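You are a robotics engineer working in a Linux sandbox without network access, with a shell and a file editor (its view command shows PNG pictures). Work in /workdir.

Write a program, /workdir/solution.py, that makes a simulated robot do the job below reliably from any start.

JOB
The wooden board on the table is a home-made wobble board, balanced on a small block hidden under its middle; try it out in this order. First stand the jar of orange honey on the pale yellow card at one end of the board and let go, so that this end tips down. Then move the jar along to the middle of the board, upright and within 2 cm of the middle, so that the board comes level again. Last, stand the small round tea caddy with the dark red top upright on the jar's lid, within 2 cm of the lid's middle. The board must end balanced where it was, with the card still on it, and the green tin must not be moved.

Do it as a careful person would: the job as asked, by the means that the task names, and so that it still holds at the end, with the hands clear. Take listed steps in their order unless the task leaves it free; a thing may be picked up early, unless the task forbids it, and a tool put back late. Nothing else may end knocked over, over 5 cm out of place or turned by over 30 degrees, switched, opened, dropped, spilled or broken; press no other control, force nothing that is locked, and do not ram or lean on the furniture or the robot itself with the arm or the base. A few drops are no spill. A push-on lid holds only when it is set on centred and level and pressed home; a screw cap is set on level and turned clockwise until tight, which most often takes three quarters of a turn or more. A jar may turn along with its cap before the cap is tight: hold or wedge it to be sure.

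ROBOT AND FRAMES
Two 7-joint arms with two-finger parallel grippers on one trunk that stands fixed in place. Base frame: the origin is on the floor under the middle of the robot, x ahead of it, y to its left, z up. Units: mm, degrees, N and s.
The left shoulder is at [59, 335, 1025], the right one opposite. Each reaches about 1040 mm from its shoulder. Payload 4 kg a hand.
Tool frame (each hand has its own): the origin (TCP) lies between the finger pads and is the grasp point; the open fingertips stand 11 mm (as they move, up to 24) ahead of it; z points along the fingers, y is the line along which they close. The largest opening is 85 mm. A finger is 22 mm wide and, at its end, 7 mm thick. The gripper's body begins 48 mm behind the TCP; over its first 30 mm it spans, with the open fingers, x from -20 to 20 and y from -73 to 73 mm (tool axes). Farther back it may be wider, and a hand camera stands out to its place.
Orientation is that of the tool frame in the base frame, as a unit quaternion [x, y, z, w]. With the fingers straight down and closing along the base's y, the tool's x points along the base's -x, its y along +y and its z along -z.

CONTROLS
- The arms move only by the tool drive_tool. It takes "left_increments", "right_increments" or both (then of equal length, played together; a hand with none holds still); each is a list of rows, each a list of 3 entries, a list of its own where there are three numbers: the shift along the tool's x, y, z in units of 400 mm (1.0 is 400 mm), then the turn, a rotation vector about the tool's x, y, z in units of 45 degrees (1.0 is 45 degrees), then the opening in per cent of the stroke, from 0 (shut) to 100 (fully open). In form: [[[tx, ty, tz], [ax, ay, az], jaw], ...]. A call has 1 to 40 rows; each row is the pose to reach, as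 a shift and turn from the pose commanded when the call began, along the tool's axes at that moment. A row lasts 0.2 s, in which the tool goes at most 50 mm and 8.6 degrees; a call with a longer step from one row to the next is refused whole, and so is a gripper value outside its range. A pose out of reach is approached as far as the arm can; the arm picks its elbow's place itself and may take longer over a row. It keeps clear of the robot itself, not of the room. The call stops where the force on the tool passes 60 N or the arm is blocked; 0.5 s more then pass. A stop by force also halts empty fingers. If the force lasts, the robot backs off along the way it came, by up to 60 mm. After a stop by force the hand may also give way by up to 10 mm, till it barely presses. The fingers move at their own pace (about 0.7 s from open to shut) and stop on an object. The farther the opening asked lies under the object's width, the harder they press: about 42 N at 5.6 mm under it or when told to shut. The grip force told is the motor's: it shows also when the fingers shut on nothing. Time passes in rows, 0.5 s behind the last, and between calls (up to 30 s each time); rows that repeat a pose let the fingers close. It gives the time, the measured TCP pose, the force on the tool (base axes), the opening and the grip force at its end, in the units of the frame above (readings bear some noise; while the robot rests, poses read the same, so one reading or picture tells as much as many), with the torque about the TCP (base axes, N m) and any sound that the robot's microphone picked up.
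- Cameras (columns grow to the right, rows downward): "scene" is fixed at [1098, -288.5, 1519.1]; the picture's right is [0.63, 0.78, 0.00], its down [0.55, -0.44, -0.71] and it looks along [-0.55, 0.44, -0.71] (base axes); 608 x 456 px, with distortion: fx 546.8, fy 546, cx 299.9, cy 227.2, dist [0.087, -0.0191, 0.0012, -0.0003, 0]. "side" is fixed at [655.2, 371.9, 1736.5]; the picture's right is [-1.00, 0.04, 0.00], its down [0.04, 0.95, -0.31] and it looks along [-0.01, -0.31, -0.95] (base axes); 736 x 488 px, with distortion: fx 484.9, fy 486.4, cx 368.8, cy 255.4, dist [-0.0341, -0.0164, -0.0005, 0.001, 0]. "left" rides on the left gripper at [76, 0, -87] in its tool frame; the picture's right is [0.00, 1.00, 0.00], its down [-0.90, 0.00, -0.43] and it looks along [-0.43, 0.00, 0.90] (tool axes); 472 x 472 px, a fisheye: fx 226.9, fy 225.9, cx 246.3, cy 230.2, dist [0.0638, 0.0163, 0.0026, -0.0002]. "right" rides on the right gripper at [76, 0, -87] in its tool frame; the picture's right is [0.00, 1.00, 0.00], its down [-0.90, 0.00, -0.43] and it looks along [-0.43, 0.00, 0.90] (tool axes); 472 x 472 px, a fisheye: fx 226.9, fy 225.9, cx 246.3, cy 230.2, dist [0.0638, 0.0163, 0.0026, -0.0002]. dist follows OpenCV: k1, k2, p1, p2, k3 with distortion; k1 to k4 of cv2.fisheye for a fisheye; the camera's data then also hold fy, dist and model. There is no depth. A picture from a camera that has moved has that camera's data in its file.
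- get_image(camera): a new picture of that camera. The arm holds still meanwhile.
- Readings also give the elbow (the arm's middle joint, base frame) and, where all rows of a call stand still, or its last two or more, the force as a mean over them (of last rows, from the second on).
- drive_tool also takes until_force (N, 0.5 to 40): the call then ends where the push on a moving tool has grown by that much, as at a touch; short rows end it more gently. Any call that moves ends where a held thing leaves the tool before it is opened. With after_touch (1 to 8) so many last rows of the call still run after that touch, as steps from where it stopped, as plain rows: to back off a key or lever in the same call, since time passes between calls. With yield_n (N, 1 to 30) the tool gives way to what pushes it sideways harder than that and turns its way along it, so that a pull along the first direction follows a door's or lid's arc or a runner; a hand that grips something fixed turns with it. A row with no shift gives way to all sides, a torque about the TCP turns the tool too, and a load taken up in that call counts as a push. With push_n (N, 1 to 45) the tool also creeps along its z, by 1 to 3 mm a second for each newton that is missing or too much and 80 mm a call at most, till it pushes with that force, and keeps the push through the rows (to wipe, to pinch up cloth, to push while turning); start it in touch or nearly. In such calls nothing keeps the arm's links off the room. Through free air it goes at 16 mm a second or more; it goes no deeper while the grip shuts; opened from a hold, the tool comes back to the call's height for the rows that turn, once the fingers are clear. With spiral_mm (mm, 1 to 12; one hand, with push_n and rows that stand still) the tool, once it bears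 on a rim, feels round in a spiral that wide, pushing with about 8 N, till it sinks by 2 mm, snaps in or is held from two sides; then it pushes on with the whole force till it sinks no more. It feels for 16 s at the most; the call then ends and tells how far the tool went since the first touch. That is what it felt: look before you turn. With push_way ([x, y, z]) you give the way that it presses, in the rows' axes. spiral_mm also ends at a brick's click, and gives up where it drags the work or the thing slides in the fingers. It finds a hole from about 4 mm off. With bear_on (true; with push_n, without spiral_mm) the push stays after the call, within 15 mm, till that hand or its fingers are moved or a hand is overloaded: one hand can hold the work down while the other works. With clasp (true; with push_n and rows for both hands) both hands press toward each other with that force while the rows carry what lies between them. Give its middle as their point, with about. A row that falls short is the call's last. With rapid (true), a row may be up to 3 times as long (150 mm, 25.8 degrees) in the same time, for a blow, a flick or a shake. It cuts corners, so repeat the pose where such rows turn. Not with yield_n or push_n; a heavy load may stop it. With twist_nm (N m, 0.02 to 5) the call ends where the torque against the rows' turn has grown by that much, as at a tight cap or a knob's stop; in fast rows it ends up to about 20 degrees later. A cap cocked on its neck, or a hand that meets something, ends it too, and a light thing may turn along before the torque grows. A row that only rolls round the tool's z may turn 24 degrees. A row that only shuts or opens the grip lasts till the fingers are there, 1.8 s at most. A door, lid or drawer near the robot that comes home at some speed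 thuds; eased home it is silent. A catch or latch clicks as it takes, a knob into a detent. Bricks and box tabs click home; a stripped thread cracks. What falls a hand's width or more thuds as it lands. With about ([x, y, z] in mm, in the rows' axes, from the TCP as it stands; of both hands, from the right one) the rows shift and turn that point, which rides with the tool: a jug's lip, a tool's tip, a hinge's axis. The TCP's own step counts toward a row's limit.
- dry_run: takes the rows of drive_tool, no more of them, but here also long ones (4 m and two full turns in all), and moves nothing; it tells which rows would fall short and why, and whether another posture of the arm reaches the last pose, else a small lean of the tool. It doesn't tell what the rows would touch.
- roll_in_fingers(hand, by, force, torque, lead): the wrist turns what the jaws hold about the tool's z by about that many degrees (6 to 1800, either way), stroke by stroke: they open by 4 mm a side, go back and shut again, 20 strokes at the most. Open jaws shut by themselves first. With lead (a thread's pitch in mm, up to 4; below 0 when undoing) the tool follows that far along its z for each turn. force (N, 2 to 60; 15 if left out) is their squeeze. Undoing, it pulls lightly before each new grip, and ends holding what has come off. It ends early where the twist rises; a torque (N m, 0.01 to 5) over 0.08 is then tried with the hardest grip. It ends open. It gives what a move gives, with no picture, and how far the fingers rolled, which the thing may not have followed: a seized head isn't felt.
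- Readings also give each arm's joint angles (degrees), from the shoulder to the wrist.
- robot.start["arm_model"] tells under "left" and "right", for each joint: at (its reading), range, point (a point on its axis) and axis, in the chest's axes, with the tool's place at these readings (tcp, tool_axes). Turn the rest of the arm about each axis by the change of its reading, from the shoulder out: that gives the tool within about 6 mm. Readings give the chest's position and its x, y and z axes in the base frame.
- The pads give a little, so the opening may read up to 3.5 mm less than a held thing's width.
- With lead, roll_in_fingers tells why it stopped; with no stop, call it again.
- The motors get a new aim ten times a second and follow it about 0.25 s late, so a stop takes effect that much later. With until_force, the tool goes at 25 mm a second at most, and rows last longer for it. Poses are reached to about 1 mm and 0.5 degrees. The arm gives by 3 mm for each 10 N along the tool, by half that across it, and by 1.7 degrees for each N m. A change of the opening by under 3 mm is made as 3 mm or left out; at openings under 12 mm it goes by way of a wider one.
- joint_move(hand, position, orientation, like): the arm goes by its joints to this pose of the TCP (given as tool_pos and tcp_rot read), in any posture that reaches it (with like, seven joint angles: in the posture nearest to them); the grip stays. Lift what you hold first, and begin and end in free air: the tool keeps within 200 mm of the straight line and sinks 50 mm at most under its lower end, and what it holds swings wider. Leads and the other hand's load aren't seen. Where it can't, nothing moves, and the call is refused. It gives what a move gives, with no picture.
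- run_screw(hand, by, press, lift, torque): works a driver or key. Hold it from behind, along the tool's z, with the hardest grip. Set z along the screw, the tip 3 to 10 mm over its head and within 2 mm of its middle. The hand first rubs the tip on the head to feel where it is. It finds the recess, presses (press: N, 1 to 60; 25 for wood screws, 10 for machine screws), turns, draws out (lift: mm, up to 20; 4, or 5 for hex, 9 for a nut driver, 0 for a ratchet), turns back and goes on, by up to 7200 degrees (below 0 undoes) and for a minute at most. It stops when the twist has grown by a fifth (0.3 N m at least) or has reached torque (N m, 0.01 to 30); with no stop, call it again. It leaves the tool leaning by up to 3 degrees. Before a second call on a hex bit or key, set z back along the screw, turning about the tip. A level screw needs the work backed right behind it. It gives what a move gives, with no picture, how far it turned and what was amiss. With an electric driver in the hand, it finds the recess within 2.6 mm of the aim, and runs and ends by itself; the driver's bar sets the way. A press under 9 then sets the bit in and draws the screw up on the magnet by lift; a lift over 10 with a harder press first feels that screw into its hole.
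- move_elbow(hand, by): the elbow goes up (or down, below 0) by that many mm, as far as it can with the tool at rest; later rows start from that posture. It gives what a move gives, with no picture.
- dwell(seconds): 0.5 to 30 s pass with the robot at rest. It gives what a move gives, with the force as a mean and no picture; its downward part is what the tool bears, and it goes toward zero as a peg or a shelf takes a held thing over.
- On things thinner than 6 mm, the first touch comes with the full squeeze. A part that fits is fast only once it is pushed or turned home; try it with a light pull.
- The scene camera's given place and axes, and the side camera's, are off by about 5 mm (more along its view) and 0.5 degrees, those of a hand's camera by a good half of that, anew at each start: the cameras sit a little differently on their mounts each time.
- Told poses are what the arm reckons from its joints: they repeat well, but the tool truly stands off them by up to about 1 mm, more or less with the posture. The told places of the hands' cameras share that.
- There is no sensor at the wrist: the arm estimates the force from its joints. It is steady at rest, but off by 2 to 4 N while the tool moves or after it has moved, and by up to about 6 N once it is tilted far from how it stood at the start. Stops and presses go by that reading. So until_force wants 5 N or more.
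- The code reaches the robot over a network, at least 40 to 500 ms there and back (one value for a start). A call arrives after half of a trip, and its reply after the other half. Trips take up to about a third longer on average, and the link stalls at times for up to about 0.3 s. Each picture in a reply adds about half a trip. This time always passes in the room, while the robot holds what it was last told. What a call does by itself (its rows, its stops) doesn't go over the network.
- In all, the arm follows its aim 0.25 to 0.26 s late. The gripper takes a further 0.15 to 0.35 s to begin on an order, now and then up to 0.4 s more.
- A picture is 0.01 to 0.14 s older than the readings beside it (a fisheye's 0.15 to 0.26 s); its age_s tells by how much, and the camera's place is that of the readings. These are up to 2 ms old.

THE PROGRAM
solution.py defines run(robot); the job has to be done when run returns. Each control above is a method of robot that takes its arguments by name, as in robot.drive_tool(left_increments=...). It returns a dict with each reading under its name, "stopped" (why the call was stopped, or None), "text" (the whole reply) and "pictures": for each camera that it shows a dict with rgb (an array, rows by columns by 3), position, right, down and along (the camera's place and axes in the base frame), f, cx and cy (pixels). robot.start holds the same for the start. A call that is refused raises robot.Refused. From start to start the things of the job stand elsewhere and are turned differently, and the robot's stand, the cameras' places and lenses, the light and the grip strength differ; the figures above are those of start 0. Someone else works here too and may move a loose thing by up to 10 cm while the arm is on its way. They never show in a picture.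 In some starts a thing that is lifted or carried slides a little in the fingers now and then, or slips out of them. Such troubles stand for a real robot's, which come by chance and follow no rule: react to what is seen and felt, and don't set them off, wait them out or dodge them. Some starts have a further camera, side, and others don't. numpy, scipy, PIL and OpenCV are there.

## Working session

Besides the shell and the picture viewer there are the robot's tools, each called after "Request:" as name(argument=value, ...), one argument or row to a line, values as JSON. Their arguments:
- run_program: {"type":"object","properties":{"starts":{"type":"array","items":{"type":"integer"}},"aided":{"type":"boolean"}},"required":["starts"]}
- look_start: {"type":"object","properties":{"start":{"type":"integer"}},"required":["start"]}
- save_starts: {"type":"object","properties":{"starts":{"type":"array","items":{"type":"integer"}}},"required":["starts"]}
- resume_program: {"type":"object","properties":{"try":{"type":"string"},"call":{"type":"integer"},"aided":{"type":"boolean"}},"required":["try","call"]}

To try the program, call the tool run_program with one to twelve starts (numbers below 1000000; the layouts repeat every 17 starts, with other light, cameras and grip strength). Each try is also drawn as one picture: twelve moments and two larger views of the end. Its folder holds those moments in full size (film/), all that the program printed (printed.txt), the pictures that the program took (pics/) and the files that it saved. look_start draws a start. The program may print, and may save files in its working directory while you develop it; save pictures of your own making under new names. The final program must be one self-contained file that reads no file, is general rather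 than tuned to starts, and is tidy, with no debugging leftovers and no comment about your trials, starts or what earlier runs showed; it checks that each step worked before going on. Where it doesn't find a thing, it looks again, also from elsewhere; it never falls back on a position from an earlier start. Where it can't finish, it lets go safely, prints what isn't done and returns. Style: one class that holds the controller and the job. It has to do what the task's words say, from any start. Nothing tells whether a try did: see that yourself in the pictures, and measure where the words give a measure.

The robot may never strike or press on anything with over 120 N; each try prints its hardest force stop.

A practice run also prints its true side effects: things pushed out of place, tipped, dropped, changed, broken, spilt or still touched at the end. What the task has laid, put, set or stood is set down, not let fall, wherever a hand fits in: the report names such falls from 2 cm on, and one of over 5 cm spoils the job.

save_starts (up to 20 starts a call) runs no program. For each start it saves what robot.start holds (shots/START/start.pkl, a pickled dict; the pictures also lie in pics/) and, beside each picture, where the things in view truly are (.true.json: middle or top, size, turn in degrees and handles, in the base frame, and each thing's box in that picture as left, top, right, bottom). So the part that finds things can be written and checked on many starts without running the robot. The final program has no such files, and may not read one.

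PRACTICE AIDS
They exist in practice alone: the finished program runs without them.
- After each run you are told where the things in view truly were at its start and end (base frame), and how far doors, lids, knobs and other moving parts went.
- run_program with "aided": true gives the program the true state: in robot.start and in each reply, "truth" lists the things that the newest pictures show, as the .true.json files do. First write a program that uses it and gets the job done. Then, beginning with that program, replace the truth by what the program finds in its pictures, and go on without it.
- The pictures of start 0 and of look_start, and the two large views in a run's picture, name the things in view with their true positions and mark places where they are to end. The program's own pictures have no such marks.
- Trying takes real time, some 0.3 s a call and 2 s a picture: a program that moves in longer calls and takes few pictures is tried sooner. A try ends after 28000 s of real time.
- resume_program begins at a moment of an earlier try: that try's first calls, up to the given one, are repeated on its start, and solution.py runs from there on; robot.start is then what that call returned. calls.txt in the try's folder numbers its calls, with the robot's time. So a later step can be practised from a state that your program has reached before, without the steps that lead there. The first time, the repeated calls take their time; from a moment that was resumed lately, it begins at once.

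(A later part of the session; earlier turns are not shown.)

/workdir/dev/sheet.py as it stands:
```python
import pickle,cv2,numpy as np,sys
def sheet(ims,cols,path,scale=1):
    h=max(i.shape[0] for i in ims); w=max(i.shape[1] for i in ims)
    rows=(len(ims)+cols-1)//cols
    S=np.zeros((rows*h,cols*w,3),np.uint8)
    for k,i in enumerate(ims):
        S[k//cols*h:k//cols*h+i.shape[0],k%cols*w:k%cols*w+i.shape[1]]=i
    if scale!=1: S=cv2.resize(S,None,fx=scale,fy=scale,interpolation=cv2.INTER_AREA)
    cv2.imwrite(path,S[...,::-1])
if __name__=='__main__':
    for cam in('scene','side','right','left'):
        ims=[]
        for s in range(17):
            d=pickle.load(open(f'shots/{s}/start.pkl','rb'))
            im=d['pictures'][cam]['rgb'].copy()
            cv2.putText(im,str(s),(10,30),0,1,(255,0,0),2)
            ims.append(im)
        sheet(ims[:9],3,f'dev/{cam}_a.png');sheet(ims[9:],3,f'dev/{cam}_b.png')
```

View /workdir/dev/t.png

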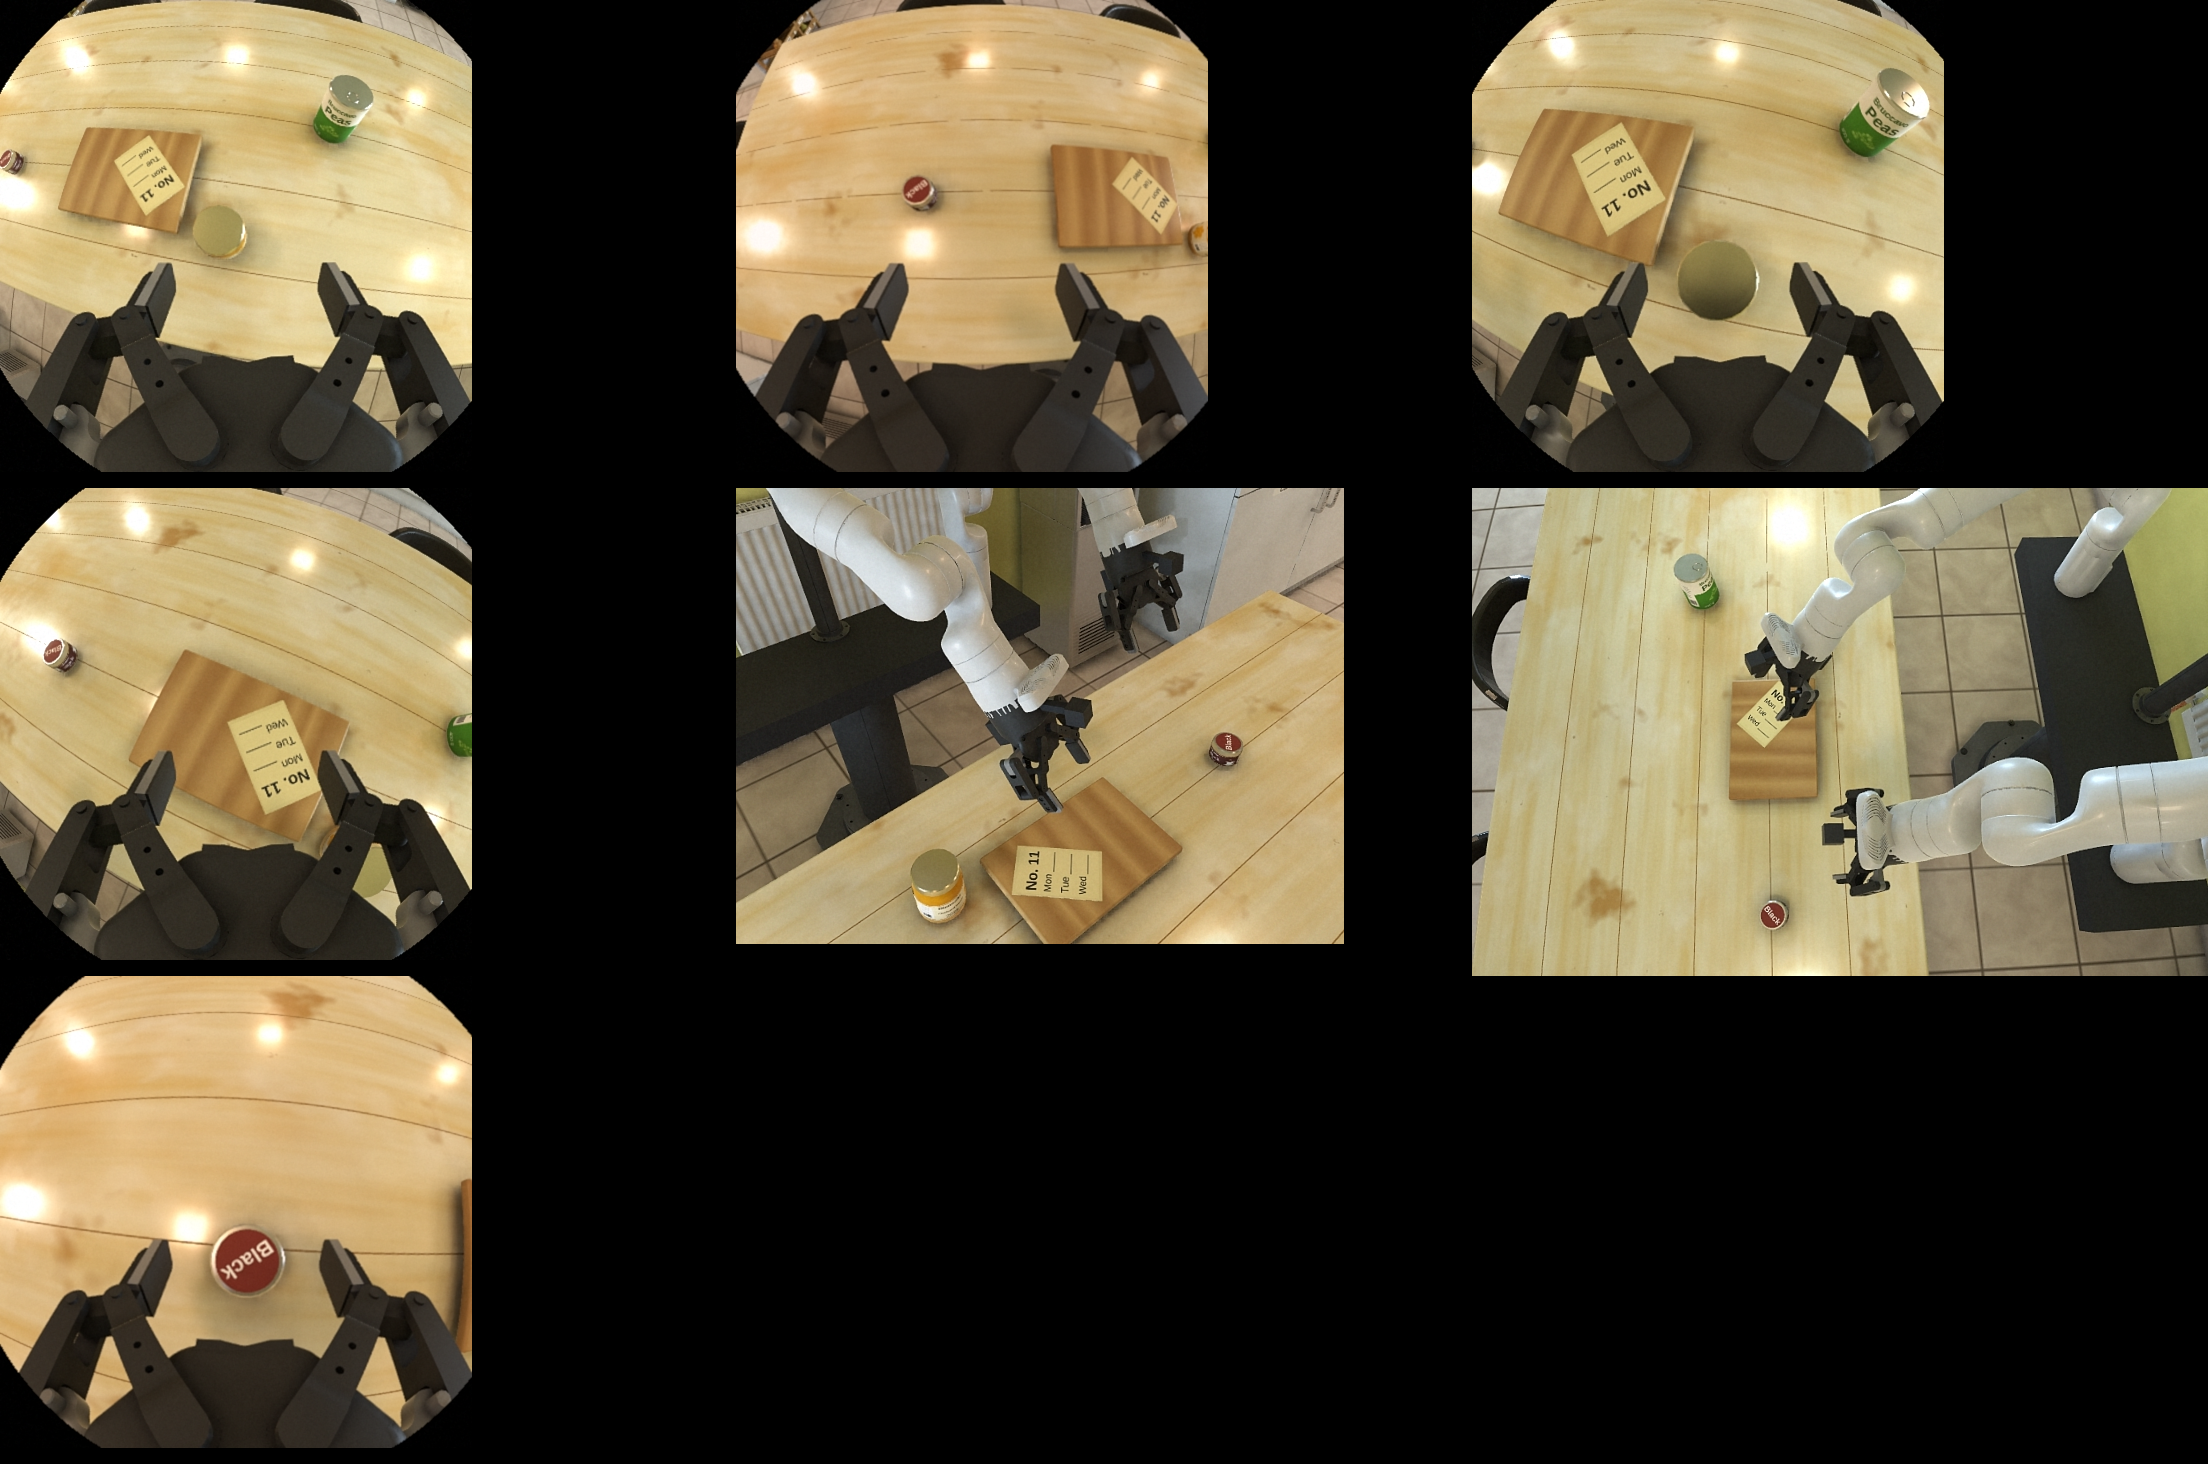

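```bash
cd /workdir; cat > dev/base.py <<'E'
import numpy as np
from scipy.spatial.transform import Rotation as Rot, Slerp
np.set_printoptions(precision=1,suppress=True)
def frame(az,tilt):
    a,t=np.radians([az,tilt])
    h=np.array([np.cos(a),np.sin(a),0]); up=np.array([0,0,1.])
    z=h*np.sin(t)-up*np.cos(t); x=h*np.cos(t)+up*np.sin(t)
    return Rot.from_matrix(np.c_[x,np.cross(z,x),z])
class C:
    def __init__(s,robot): s.r=robot; s.st=robot.start; s.cmd={h:s.pose(h) for h in('left','right')}; s.jaw={'left':100,'right':100}
    def pose(s,h): return np.array(s.st[h+'_tool_pos']),Rot.from_quat(s.st[h+'_tcp_rot'])
    def rows(s,h,ways,jaw,step=35,turn=7.5):
        p0,R0=s.cmd[h]; p,R=p0,R0; rows=[]
        for q,Q in ways:
            q=np.array(q,float); rv=(R.inv()*Q).as_rotvec()
            n=max(1,int(np.ceil(max(np.linalg.norm(q-p)/step,np.degrees(np.linalg.norm(rv))/turn))))
            for k in range(1,n+1):
                pp=p+(q-p)*k/n; RR=R*Rot.from_rotvec(rv*k/n)
                rows.append([(R0.inv().apply(pp-p0)/400).tolist(),((R0.inv()*RR).as_rotvec(degrees=True)/45).tolist(),jaw])
            p,R=q,Q
        return rows
    def go(s,h,ways,jaw=None,step=35,turn=7.5,**k):
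        if jaw is not None: s.jaw[h]=jaw
        s.st=s.r.drive_tool(**{h+'_increments':s.rows(h,ways,s.jaw[h],step,turn)},**k)
        s.cmd[h]=(np.array(ways[-1][0],float),ways[-1][1]) if not s.st['stopped'] else s.pose(h)
        s.show(h,np.array(ways[-1][0]))
    def show(s,h,w=''):
        extra={k:v for k,v in s.st.items() if not k.startswith(('left','right','chest','text','truth','pictures','clock','stopped'))}
        print(h,'->',w,s.st['stopped'],s.st['clock'],s.st[h+'_tool_pos'],'F',s.st[h+'_force'],'T',s.st[h+'_ft_torque'],'w',s.st[h+'_gripper_width'],s.st[h+'_grip_force'],extra)
    def grip(s,h,jaw): s.go(h,[s.cmd[h]]*3,jaw)
    def dwell(s,h,t=.5): s.st=s.r.dwell(seconds=t); s.show(h,'dwell')
    def truth(s,*cams,show=True):
        T={}
        for c in cams:
            r=s.r.get_image(camera=c)
            for o in r['truth']:
                for k in('jar','card','board','caddy','tin'):
                    if k in o['name']: T[k]=o
        if show:
            for k,o in T.items():
                if k!='tin': print('     ',k,o['centre'],o['yaw'],o['tilt'],o['foot_top_z'])
        return T
    def flip(s,h,to,R):
        p,Q=s.cmd[h]
        s.go(h,[(p,Q*Rot.from_rotvec([0,0,90 if h=='right' else -90],degrees=True)),(to,R)])
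E
cat dev/base.py > solution.py; cat >> solution.py <<'E'
def run(robot):
    c=C(robot); h='right'; Z=np.array([0,0,1.])
    R=frame(20,35)
    c.flip(h,[650,-200,1000],R)
    T=c.truth('right')
    j=np.array(T['jar']['centre']); b=np.array(T['board']['centre'])
    g=j+[0,0,45-22]
    c.go(h,[(g+Z*70,R)]); c.truth(h,show=False)
    c.go(h,[(g,R)],step=15); c.dwell(h); c.truth(h)
    c.grip(h,0); c.truth(h)
    c.go(h,[(g+Z*50,R)],step=15); c.dwell(h); c.truth(h)
    for d in (20,30,40,50):
        t=np.array([b[0],b[1]-d,779+68])
        c.go(h,[(t+Z*20,R)],step=20)
        c.go(h,[(t+Z*0,R)],step=4); c.dwell(h)
        c.truth(h)
        c.grip(h,100); c.dwell(h,1)
        print('d',d)
        T=c.truth(h,'scene')
        j=np.array(T['jar']['centre']); tl=T['jar']['tilt']
        Q=Rot.from_rotvec([tl,0,0],degrees=True)
        g=j+Q.apply([0,0,23])
        c.go(h,[(g,Q*R)],step=4,turn=2)
        c.grip(h,0)
        c.go(h,[(g+Z*25,R)],step=4,turn=2); c.truth(h)
E
```

```text
(no output)
```

Request:
run_program(
  starts=[0],
  aided=true,
)

```text
start 0: the program ran to its end; ended at 64 s after 60 calls; force stops 0; side effects: jar honey is still touched; picture: runs/003_start0/film.png
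truly, at the start (base frame, mm): sealed jar of orchard honey middle [700.0, -153.0, 795.0], turned -130.0 degrees; time card 11 middle [783.0, 0.0, 778.0], turned 137.0 degrees; bread board middle [780.0, 50.0, 771.0], turned 180.0 degrees; caddy of black tea middle [779.0, 402.0, 770.0], turned 130.0 degrees
truly, at the end (base frame, mm): sealed jar of orchard honey middle [779.0, -7.0, 843.0], turned -123.0 degrees; time card 11 middle [781.0, 0.0, 778.0], turned 136.0 degrees; bread board middle [779.0, 50.0, 771.0], turned 179.0 degrees; caddy of black tea middle [779.0, 402.0, 770.0], turned 130.0 degrees; tin of peas middle [950.0, -312.0, 805.0], turned 180.0 degrees
4] T [-0.28, -0.04, -0.16] w 85.2 0.0 {}
right -> dwell None 46.6 [780.1, 10.3, 847.4] F [2.3, 1.0, 0.1] T [-0.26, -0.04, -0.16] w 85.2 0.4 {}
d 40
      jar [780.0, 4.0, 820.0] -125.0 7 [770.0, 870.0]
      card [782.0, -1.0, 774.0] 137.0 7 [764.0, 783.0]
      board [779.0, 49.0, 772.0] 180.0 7 [750.0, 794.0]
      caddy [779.0, 402.0, 770.0] 130.0 0 [750.0, 790.0]
right -> [780.    1.2 842.8] None 48.3 [779.9, 1.9, 842.9] F [1.4, 1.9, -0.2] T [-0.27, -0.12, 0.01] w 85.2 0.1 {}
right -> [780.    1.2 842.8] None 50.0 [780.2, 1.8, 843.4] F [1.2, 2.2, -0.1] T [-0.3, -0.16, -0.05] w 66.8 41.0 {}
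right -> [780.    1.2 867.8] None 52.0 [779.7, 2.0, 868.5] F [1.4, 2.1, -3.7] T [-0.36, -0.11, -0.26] w 66.8 41.5 {}
      jar [779.0, 1.0, 845.0] -125.0 0 [799.0, 890.0]
      card [782.0, 0.0, 778.0] 137.0 0 [778.0, 779.0]
      board [779.0, 50.0, 771.0] 180.0 0 [764.0, 778.0]
      caddy [779.0, 402.0, 770.0] 130.0 0 [750.0, 790.0]
right -> [780.   0. 867.] None 52.9 [779.9, -0.1, 866.6] F [0.9, 1.6, -3.5] T [-0.47, -0.14, -0.12] w 66.8 41.0 {}
right -> [780.   0. 847.] None 54.4 [779.8, -0.1, 847.6] F [1.7, 1.7, -2.3] T [-0.44, -0.03, -0.05] w 66.8 41.0 {}
right -> dwell None 55.5 [779.7, -0.2, 847.6] F [1.7, 1.8, -2.1] T [-0.45, -0.03, -0.06] w 66.8 41.4 {}
      jar [779.0, -1.0, 824.0] -125.0 0 [778.0, 869.0]
      card [781.0, 0.0, 778.0] 136.0 0 [777.0, 779.0]
      board [779.0, 50.0, 771.0] 179.0 0 [763.0, 779.0]
      caddy [779.0, 402.0, 770.0] 130.0 0 [750.0, 790.0]
right -> [780.   0. 847.] None 57.1 [779.6, 0.3, 847.4] F [3.5, 1.1, 0.9] T [-0.22, 0.22, 0.13] w 85.2 0.1 {}
right -> dwell None 58.6 [779.6, 0.3, 847.3] F [3.3, 1.0, 0.8] T [-0.21, 0.2, 0.13] w 85.2 0.0 {}
d 50
      jar [779.0, -4.0, 819.0] -123.0 7 [769.0, 869.0]
      card [781.0, -1.0, 774.0] 137.0 7 [764.0, 783.0]
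      board [779.0, 49.0, 772.0] 179.0 7 [750.0, 794.0]
      caddy [779.0, 402.0, 770.0] 130.0 0 [750.0, 790.0]
right -> [779.   -6.8 841.8] None 60.2 [778.6, -6.2, 841.8] F [2.8, 2.6, 0.9] T [-0.46, 0.11, -0.01] w 85.2 0.1 {}
right -> [779.   -6.8 841.8] None 62.4 [779.2, -6.8, 842.5] F [2.6, 2.4, 0.6] T [-0.52, 0.08, -0.04] w 66.8 41.8 {}
right -> [779.   -6.8 866.8] None 64.4 [779.0, -6.1, 867.8] F [1.9, 1.1, -4.1] T [-0.16, -0.2, -0.2] w 66.8 40.8 {}
      jar [779.0, -7.0, 844.0] -123.0 1 [798.0, 889.0]
      card [781.0, 0.0, 778.0] 136.0 0 [778.0, 779.0]
      board [779.0, 50.0, 771.0] 179.0 0 [764.0, 778.0]
      caddy [779.0, 402.0, 770.0] 130.0 0 [750.0, 790.0]
```

```bash
cd /workdir; grep -v caddy runs/003_start0/printed.txt | head -90 | cut -c1-170; python3 -c "
import cv2,glob,sys
sys.path.insert(0,'dev')
from sheet import sheet
f=[f for f in sorted(glob.glob('runs/003_start0/pics/*.png')) if '000_' not in f]; print(f)
sheet([cv2.imread(f[i])[...,::-1] for i in (1,2,3,4,5,6,14,15,16)],3,'dev/t.png')"
```

```text
right -> [ 650 -200 1000] None 5.2 [650.0, -200.1, 1000.2] F [1.8, 1.4, -0.2] T [-0.29, -0.06, -0.01] w 85.2 0.1 {}
      jar [700.0, -153.0, 795.0] -130.0 0 [750.0, 840.0]
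      card [783.0, 0.0, 778.0] 137.0 0 [778.0, 779.0]
      board [780.0, 50.0, 771.0] 180.0 0 [764.0, 778.0]
right -> [ 700. -153.  888.] None 6.6 [701.0, -152.5, 888.6] F [1.4, 1.0, 0.7] T [-0.25, 0.01, 0.01] w 85.2 0.0 {}
right -> [ 700. -153.  818.] None 8.2 [700.8, -153.3, 817.8] F [1.4, 2.1, 0.1] T [-0.36, -0.06, -0.04] w 85.2 0.0 {}
right -> dwell None 9.3 [700.7, -153.0, 818.3] F [1.6, 1.8, -0.1] T [-0.32, -0.06, -0.01] w 85.2 0.0 {}
      jar [700.0, -153.0, 795.0] -130.0 0 [750.0, 840.0]
      card [783.0, 0.0, 778.0] 137.0 0 [778.0, 779.0]
      board [780.0, 50.0, 771.0] 180.0 0 [764.0, 778.0]
right -> [ 700. -153.  818.] None 11.6 [700.7, -152.8, 818.5] F [1.1, 1.3, 0.5] T [-0.35, -0.02, 0.04] w 68.4 41.4 {}
      jar [700.0, -153.0, 795.0] -130.0 0 [750.0, 840.0]
      card [783.0, 0.0, 778.0] 137.0 0 [778.0, 779.0]
      board [780.0, 50.0, 771.0] 180.0 0 [764.0, 778.0]
right -> [ 700. -153.  868.] None 13.2 [700.1, -153.1, 868.5] F [2.7, 2.3, -3.9] T [-0.44, 0.1, -0.22] w 68.4 42.1 {}
right -> dwell None 14.2 [700.0, -153.2, 868.1] F [2.5, 2.5, -4.0] T [-0.43, 0.09, -0.22] w 68.4 41.1 {}
      jar [699.0, -154.0, 845.0] -130.0 0 [800.0, 890.0]
      card [783.0, 0.0, 778.0] 137.0 0 [778.0, 779.0]
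      board [780.0, 50.0, 771.0] 180.0 0 [764.0, 778.0]
right -> [780.  30. 867.] None 16.8 [780.3, 30.0, 866.9] F [2.5, 1.1, -3.0] T [-0.35, 0.15, -0.15] w 67.2 38.3 {}
right -> [780.  30. 847.] None 18.4 [780.6, 30.4, 847.5] F [2.1, 1.3, -2.3] T [-0.44, -0.07, 0.19] w 67.2 37.8 {}
right -> dwell None 19.4 [780.4, 30.4, 847.5] F [2.2, 1.2, -2.1] T [-0.4, -0.08, 0.19] w 67.2 37.8 {}
      jar [780.0, 30.0, 824.0] -127.0 0 [778.0, 869.0]
      card [783.0, 0.0, 778.0] 137.0 0 [777.0, 779.0]
      board [780.0, 50.0, 771.0] 180.0 0 [763.0, 779.0]
right -> [780.  30. 847.] None 21.3 [780.3, 30.3, 847.4] F [1.4, 0.8, -0.3] T [-0.37, -0.12, 0.03] w 85.2 0.1 {}
right -> dwell None 22.9 [780.4, 30.4, 847.5] F [1.4, 0.8, -0.3] T [-0.36, -0.11, 0.03] w 85.2 0.0 {}
d 20
      jar [780.0, 30.0, 823.0] -127.0 1 [778.0, 869.0]
      card [783.0, -1.0, 778.0] 137.0 1 [776.0, 779.0]
      board [780.0, 50.0, 771.0] 180.0 1 [762.0, 779.0]
right -> [780.   29.6 846. ] None 23.8 [780.5, 30.1, 846.3] F [2.1, 1.5, -0.8] T [-0.37, -0.15, -0.02] w 85.2 0.1 {}
right -> [780.   29.6 846. ] None 25.6 [780.6, 30.0, 846.7] F [2.4, 1.6, -0.7] T [-0.37, -0.12, -0.05] w 67.2 41.4 {}
right -> [780.   29.6 871. ] None 27.5 [779.9, 29.5, 870.9] F [1.1, 1.0, -3.3] T [-0.31, -0.14, -0.15] w 67.2 41.3 {}
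      jar [780.0, 29.0, 848.0] -127.0 0 [803.0, 893.0]
      card [783.0, 0.0, 778.0] 137.0 0 [778.0, 779.0]
      board [780.0, 50.0, 771.0] 180.0 0 [764.0, 778.0]
right -> [780.  20. 867.] None 28.4 [779.9, 20.8, 867.5] F [1.9, 2.0, -2.6] T [-0.46, 0.24, -0.04] w 67.2 41.1 {}
right -> [780.  20. 847.] None 29.9 [779.4, 20.3, 847.2] F [2.5, 1.4, -3.7] T [-0.32, 0.14, 0.1] w 67.2 41.4 {}
right -> dwell None 31.0 [779.7, 20.6, 847.2] F [2.5, 1.3, -3.7] T [-0.3, 0.13, 0.11] w 67.2 41.0 {}
      jar [779.0, 20.0, 824.0] -127.0 0 [779.0, 869.0]
      card [783.0, 0.0, 778.0] 137.0 0 [778.0, 779.0]
      board [780.0, 50.0, 771.0] 180.0 0 [764.0, 778.0]
right -> [780.  20. 847.] None 32.8 [779.6, 20.4, 847.2] F [3.0, 0.2, 0.1] T [-0.29, 0.24, -0.04] w 85.2 0.4 {}
right -> dwell None 34.4 [779.6, 20.5, 847.1] F [2.9, 0.5, -0.5] T [-0.28, 0.25, -0.05] w 85.2 0.0 {}
d 30
      jar [779.0, 14.0, 821.0] -127.0 6 [771.0, 871.0]
      card [782.0, -2.0, 774.0] 137.0 6 [765.0, 783.0]
      board [780.0, 49.0, 772.0] 180.0 6 [751.0, 793.0]
right -> [779.   11.6 843.9] None 36.0 [779.2, 12.2, 845.0] F [2.4, 2.1, -0.1] T [-0.5, 0.12, -0.19] w 85.2 0.0 {}
right -> [779.   11.6 843.9] None 38.1 [779.5, 11.9, 845.3] F [2.7, 1.4, 2.4] T [-0.46, 0.15, -0.21] w 66.8 41.2 {}
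right -> [779.   11.6 868.9] None 40.0 [779.7, 11.9, 869.9] F [1.7, 0.4, -4.7] T [-0.17, -0.12, -0.05] w 66.8 41.1 {}
      jar [779.0, 12.0, 846.0] -125.0 1 [800.0, 891.0]
      card [782.0, 0.0, 778.0] 137.0 0 [778.0, 779.0]
      board [780.0, 50.0, 771.0] 180.0 0 [764.0, 778.0]
right -> [780.  10. 867.] None 40.9 [779.7, 10.4, 867.7] F [1.6, 1.6, -4.2] T [-0.37, 0.14, -0.08] w 66.8 41.6 {}
right -> [780.  10. 847.] None 42.4 [780.7, 10.8, 847.3] F [2.8, 1.5, -2.9] T [-0.42, 0.02, 0.13] w 66.8 40.9 {}
right -> dwell None 43.5 [780.5, 10.7, 847.3] F [2.9, 1.6, -2.5] T [-0.41, 0.0, 0.13] w 66.8 41.3 {}
      jar [780.0, 10.0, 823.0] -125.0 1 [778.0, 869.0]
      card [782.0, 0.0, 778.0] 136.0 1 [776.0, 779.0]
      board [780.0, 50.0, 771.0] 179.0 1 [762.0, 779.0]
right -> [780.  10. 847.] None 45.1 [780.3, 10.0, 847.6] F [2.5, 0.8, 0.4] T [-0.28, -0.04, -0.16] w 85.2 0.0 {}
right -> dwell None 46.6 [780.1, 10.3, 847.4] F [2.3, 1.0, 0.1] T [-0.26, -0.04, -0.16] w 85.2 0.4 {}
d 40
      jar [780.0, 4.0, 820.0] -125.0 7 [770.0, 870.0]
      card [782.0, -1.0, 774.0] 137.0 7 [764.0, 783.0]
      board [779.0, 49.0, 772.0] 180.0 7 [750.0, 794.0]
right -> [780.    1.2 842.8] None 48.3 [779.9, 1.9, 842.9] F [1.4, 1.9, -0.2] T [-0.27, -0.12, 0.01] w 85.2 0.1 {}
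right -> [780.    1.2 842.8] None 50.0 [780.2, 1.8, 843.4] F [1.2, 2.2, -0.1] T [-0.3, -0.16, -0.05] w 66.8 41.0 {}
right -> [780.    1.2 867.8] None 52.0 [779.7, 2.0, 868.5] F [1.4, 2.1, -3.7] T [-0.36, -0.11, -0.26] w 66.8 41.5 {}
      jar [779.0, 1.0, 845.0] -125.0 0 [799.0, 890.0]
      card [782.0, 0.0, 778.0] 137.0 0 [778.0, 779.0]
      board [779.0, 50.0, 771.0] 180.0 0 [764.0, 778.0]
right -> [780.   0. 867.] None 52.9 [779.9, -0.1, 866.6] F [0.9, 1.6, -3.5] T [-0.47, -0.14, -0.12] w 66.8 41.0 {}
right -> [780.   0. 847.] None 54.4 [779.8, -0.1, 847.6] F [1.7, 1.7, -2.3] T [-0.44, -0.03, -0.05] w 66.8 41.0 {}
right -> dwell None 55.5 [779.7, -0.2, 847.6] F [1.7, 1.8, -2.1] T [-0.45, -0.03, -0.06] w 66.8 41.4 {}
      jar [779.0, -1.0, 824.0] -125.0 0 [778.0, 869.0]
      card [781.0, 0.0, 778.0] 136.0 0 [777.0, 779.0]
      board [779.0, 50.0, 771.0] 179.0 0 [763.0, 779.0]
right -> [780.   0. 847.] None 57.1 [779.6, 0.3, 847.4] F [3.5, 1.1, 0.9] T [-0.22, 0.22, 0.13] w 85.2 0.1 {}
right -> dwell None 58.6 [779.6, 0.3, 847.3] F [3.3, 1.0, 0.8] T [-0.21, 0.2, 0.13] w 85.2 0.0 {}
d 50
      jar [779.0, -4.0, 819.0] -123.0 7 [769.0, 869.0]
      card [781.0, -1.0, 774.0] 137.0 7 [764.0, 783.0]
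      board [779.0, 49.0, 772.0] 179.0 7 [750.0, 794.0]
right -> [779.   -6.8 841.8] None 60.2 [778.6, -6.2, 841.8] F [2.8, 2.6, 0.9] T [-0.46, 0.11, -0.01] w 85.2 0.1 {}
right -> [779.   -6.8 841.8] None 62.4 [779.2, -6.8, 842.5] F [2.6, 2.4, 0.6] T [-0.52, 0.08, -0.04] w 66.8 41.8 {}
right -> [779.   -6.8 866.8] None 64.4 [779.0, -6.1, 867.8] F [1.9, 1.1, -4.1] T [-0.16, -0.2, -0.2] w 66.8 40.8 {}
      jar [779.0, -7.0, 844.0] -123.0 1 [798.0, 889.0]
      card [781.0, 0.0, 778.0] 136.0 0 [778.0, 779.0]
['runs/003_start0/pics/003_right.png', 'runs/003_start0/pics/005_right.png', 'runs/003_start0/pics/008_right.png', 'runs/003_start0/pics/011_right.png', 'runs/003_start0/pics/014_right.png', 'runs/003_start0/pics/019_right.png', 'runs/003_start0/pics/023_right.png', 'runs/003_start0/pics/024_scene.png', 'runs/003_start0/pics/028_right.png', 'runs/003_start0/pics/033_right.png', 'runs/003_start0/pics/037_right.png', 'runs/003_start0/pics/038_scene.png', 'runs/003_start0/pics/043_right.png', 'runs/003_start0/pics/047_right.png', 'runs/003_start0/pics/051_right.png', 'runs/003_start0/pics/052_scene.png', 'runs/003_start0/pics/057_right.png', 'runs/003_start0/pics/061_right.png', 'runs/003_start0/pics/065_right.png', 'runs/003_start0/pics/066_scene.png', 'runs/003_start0/pics/071_right.png']
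```

View /workdir/dev/t.png

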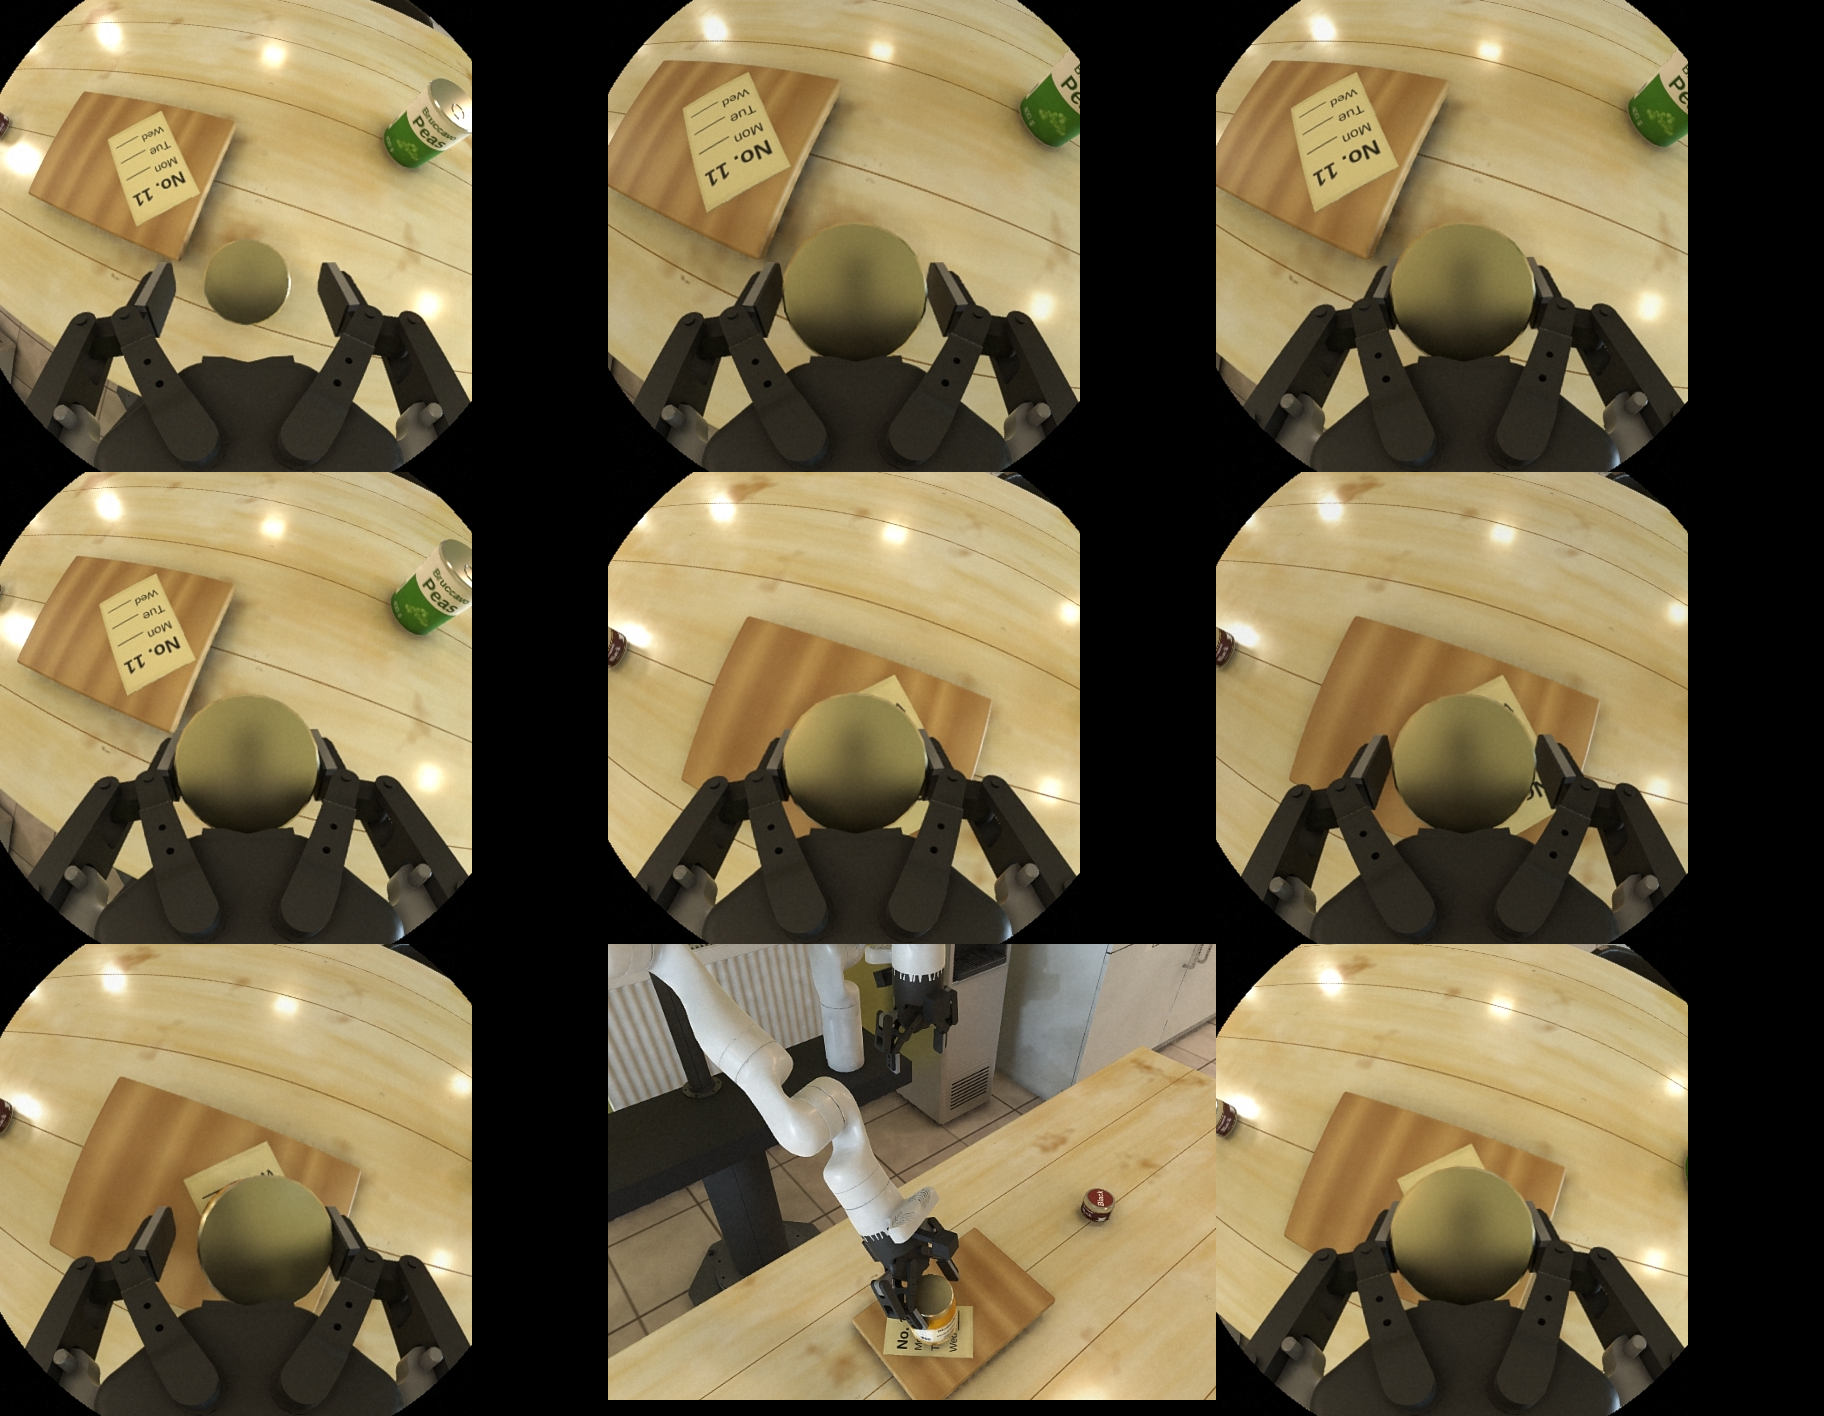

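```bash
cd /workdir; cat dev/base.py > solution.py; cat >> solution.py <<'E'
import json
Z=np.array([0,0,1.])
SH={'left':np.array([59,335.]),'right':np.array([59,-335.])}
def az(h,p): d=np.array(p[:2])-SH[h]; return np.degrees(np.arctan2(d[1],d[0]))
class D(C):
    log=[]; last={}
    def show(s,h,w=''):
        print(h[0],w,s.st['stopped'],s.st['clock'],s.st[h+'_tool_pos'],'F',s.st[h+'_force'],'w',s.st[h+'_gripper_width'],s.st[h+'_grip_force'],s.st.get('sound',''))
        s.note(s.st)
    def note(s,r):
        for o in r.get('truth',[]):
            k=[k for k in('jar','card','board','caddy','tin') if k in o['name']][0]
            if k in s.last and (np.abs(np.array(o['centre'])-s.last[k]['centre']).max()>1.5 or o['tilt']!=s.last[k]['tilt']): print('        ',k,o['centre'],o['yaw'],o['tilt'])
            s.last[k]=o
    def see(s,tag,*cams):
        for c in cams:
            r=s.r.get_image(camera=c); s.note(r)
            s.log.append(dict(tag=tag,cam=c,truth=dict(s.last),st={k:v for k,v in s.st.items() if k.startswith(('left','right'))}))
        json.dump(s.log,open('log.json','w'))
        return s.last
    def pick(s,h,k,up,tilt,hover,axis=None):
        for attempt in range(4):
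            for i in range(4):
                o=s.last[k]; j=np.array(o['centre']); Q=Rot.identity() if axis is None else Rot.from_rotvec(axis*o['tilt'],degrees=True)
                g=j+Q.apply(Z*up); R=Q*frame(az(h,j),tilt)
                p=s.cmd[h][0]
                s.go(h,[([*g[:2],max(p[2]-40,g[2]+hover)],R),(g+Z*hover,R)],100); s.see('hover_'+k,h)
                if np.linalg.norm(np.array(s.last[k]['centre'])-j)<3: break
                print('MOVED',k)
            s.go(h,[(g,R)],step=5,until_force=8); s.see('down_'+k,h)
            if np.linalg.norm(np.array(s.last[k]['centre'])-j)>5:
                print('MOVED late',k); s.go(h,[(g+Z*hover,R)]); continue
            s.grip(h,0); s.see('held_'+k,h)
            R=frame(az(h,j),tilt)
            s.go(h,[(g+Z*(45 if axis is None else 22),R)],step=8,turn=3)
            if s.st[h+'_gripper_width']>40 and not s.st['stopped']: return True
            print('SLIPPED',k); s.grip(h,100); s.go(h,[(g+Z*hover,R)]); s.see('lost_'+k,h,'scene')
def run(robot):
    c=D(robot); c.note(robot.start)
    cams=list(robot.start['pictures'])
    c.flip('right',[600,-220,1000],frame(10,28))
    c.flip('left',[600,220,1000],frame(-10,28))
    T=c.see('survey',*cams)
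    b=np.array(T['board']['centre'])
    h='right'
    a=az(h,b); c.go(h,[([b[0]-100*np.cos(np.radians(a)),b[1]-100*np.sin(np.radians(a)),960],frame(a,28))]); c.see('board',h)
    for att in range(3):
        c.pick(h,'jar',23,35,70)
        k=np.array(T['card']['centre']); t=np.array([k[0],min(k[1],b[1]-38),779])
        Q=Rot.from_rotvec([6.6,0,0],degrees=True); piv=np.array([b[0],b[1]-12,764])
        g=piv+Q.apply(t+Z*68-piv); R=Q*frame(az(h,t),35)
        c.go(h,[([*g[:2],c.cmd[h][0][2]+2],R)],step=20); c.see('over_card',h,'scene')
        if c.st[h+'_gripper_width']>40: break
        print('SLIPPED carrying'); c.grip(h,100); c.go(h,[(c.cmd[h][0]+Z*70,R)]); c.see('lost_jar',h,'scene')
    c.go(h,[(g-Z*5,R)],step=2,until_force=6); c.dwell(h); print('   expected',g)
    c.grip(h,100); c.see('released_jar',h)
    a=az(h,t); back=np.array([np.cos(np.radians(a)),np.sin(np.radians(a)),0])
    c.go(h,[(g+Z*60,R),([*(b-100*back)[:2],960],frame(a,28))],step=20); c.dwell(h,1); c.see('tipped',*cams)
    for att in range(3):
        c.pick(h,'jar',23,35,70,np.array([1.,0,0]))
        g=np.array([b[0],b[1],779+68]); R=frame(az(h,b),35)
        c.go(h,[(g+Z*15,R)],step=10); c.see('over_mid',h)
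        if c.st[h+'_gripper_width']>40: break
        print('SLIPPED carrying'); c.grip(h,100); c.go(h,[(c.cmd[h][0]+Z*70,R)]); c.see('lost_jar',h,'scene')
    c.go(h,[(g-Z*5,R)],step=2,until_force=6); c.dwell(h); print('   expected',g)
    c.grip(h,100)
    c.go(h,[(g+Z*60,R),([*(b-100*back)[:2],960],frame(a,28))],step=20); c.see('level',h)
    c.go(h,[([600,-300,1000],frame(10,28))])
    h='left'
    a=az(h,b); back=np.array([np.cos(np.radians(a)),np.sin(np.radians(a)),0])
    c.go(h,[([*(b-70*back)[:2],960],frame(a,28))]); c.see('level',h)
    for att in range(3):
        c.pick(h,'caddy',8,35,70)
        j=np.array(T['jar']['centre']); g=j+Z*(45+28); R=frame(az(h,j),35)
        p,Q=c.cmd[h]
        c.go(h,[([*p[:2],g[2]+20],Q),(g+Z*20,R)],step=25); c.see('over_jar',h,'scene')
        if c.st[h+'_gripper_width']>40: break
        print('SLIPPED carrying'); c.grip(h,100); c.go(h,[(c.cmd[h][0]+Z*70,R)]); c.see('lost_caddy',h,'scene')
    c.go(h,[(g-Z*5,R)],step=2,until_force=6); c.dwell(h); print('   expected',g)
    c.grip(h,100)
    c.go(h,[(g+Z*60,R),([*(b-70*back)[:2],1000],frame(a,28))],step=20); c.see('end',*cams)
    print({k:(o['centre'],o['yaw'],o['tilt']) for k,o in c.last.items()})
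E
```

```text
(no output)
```

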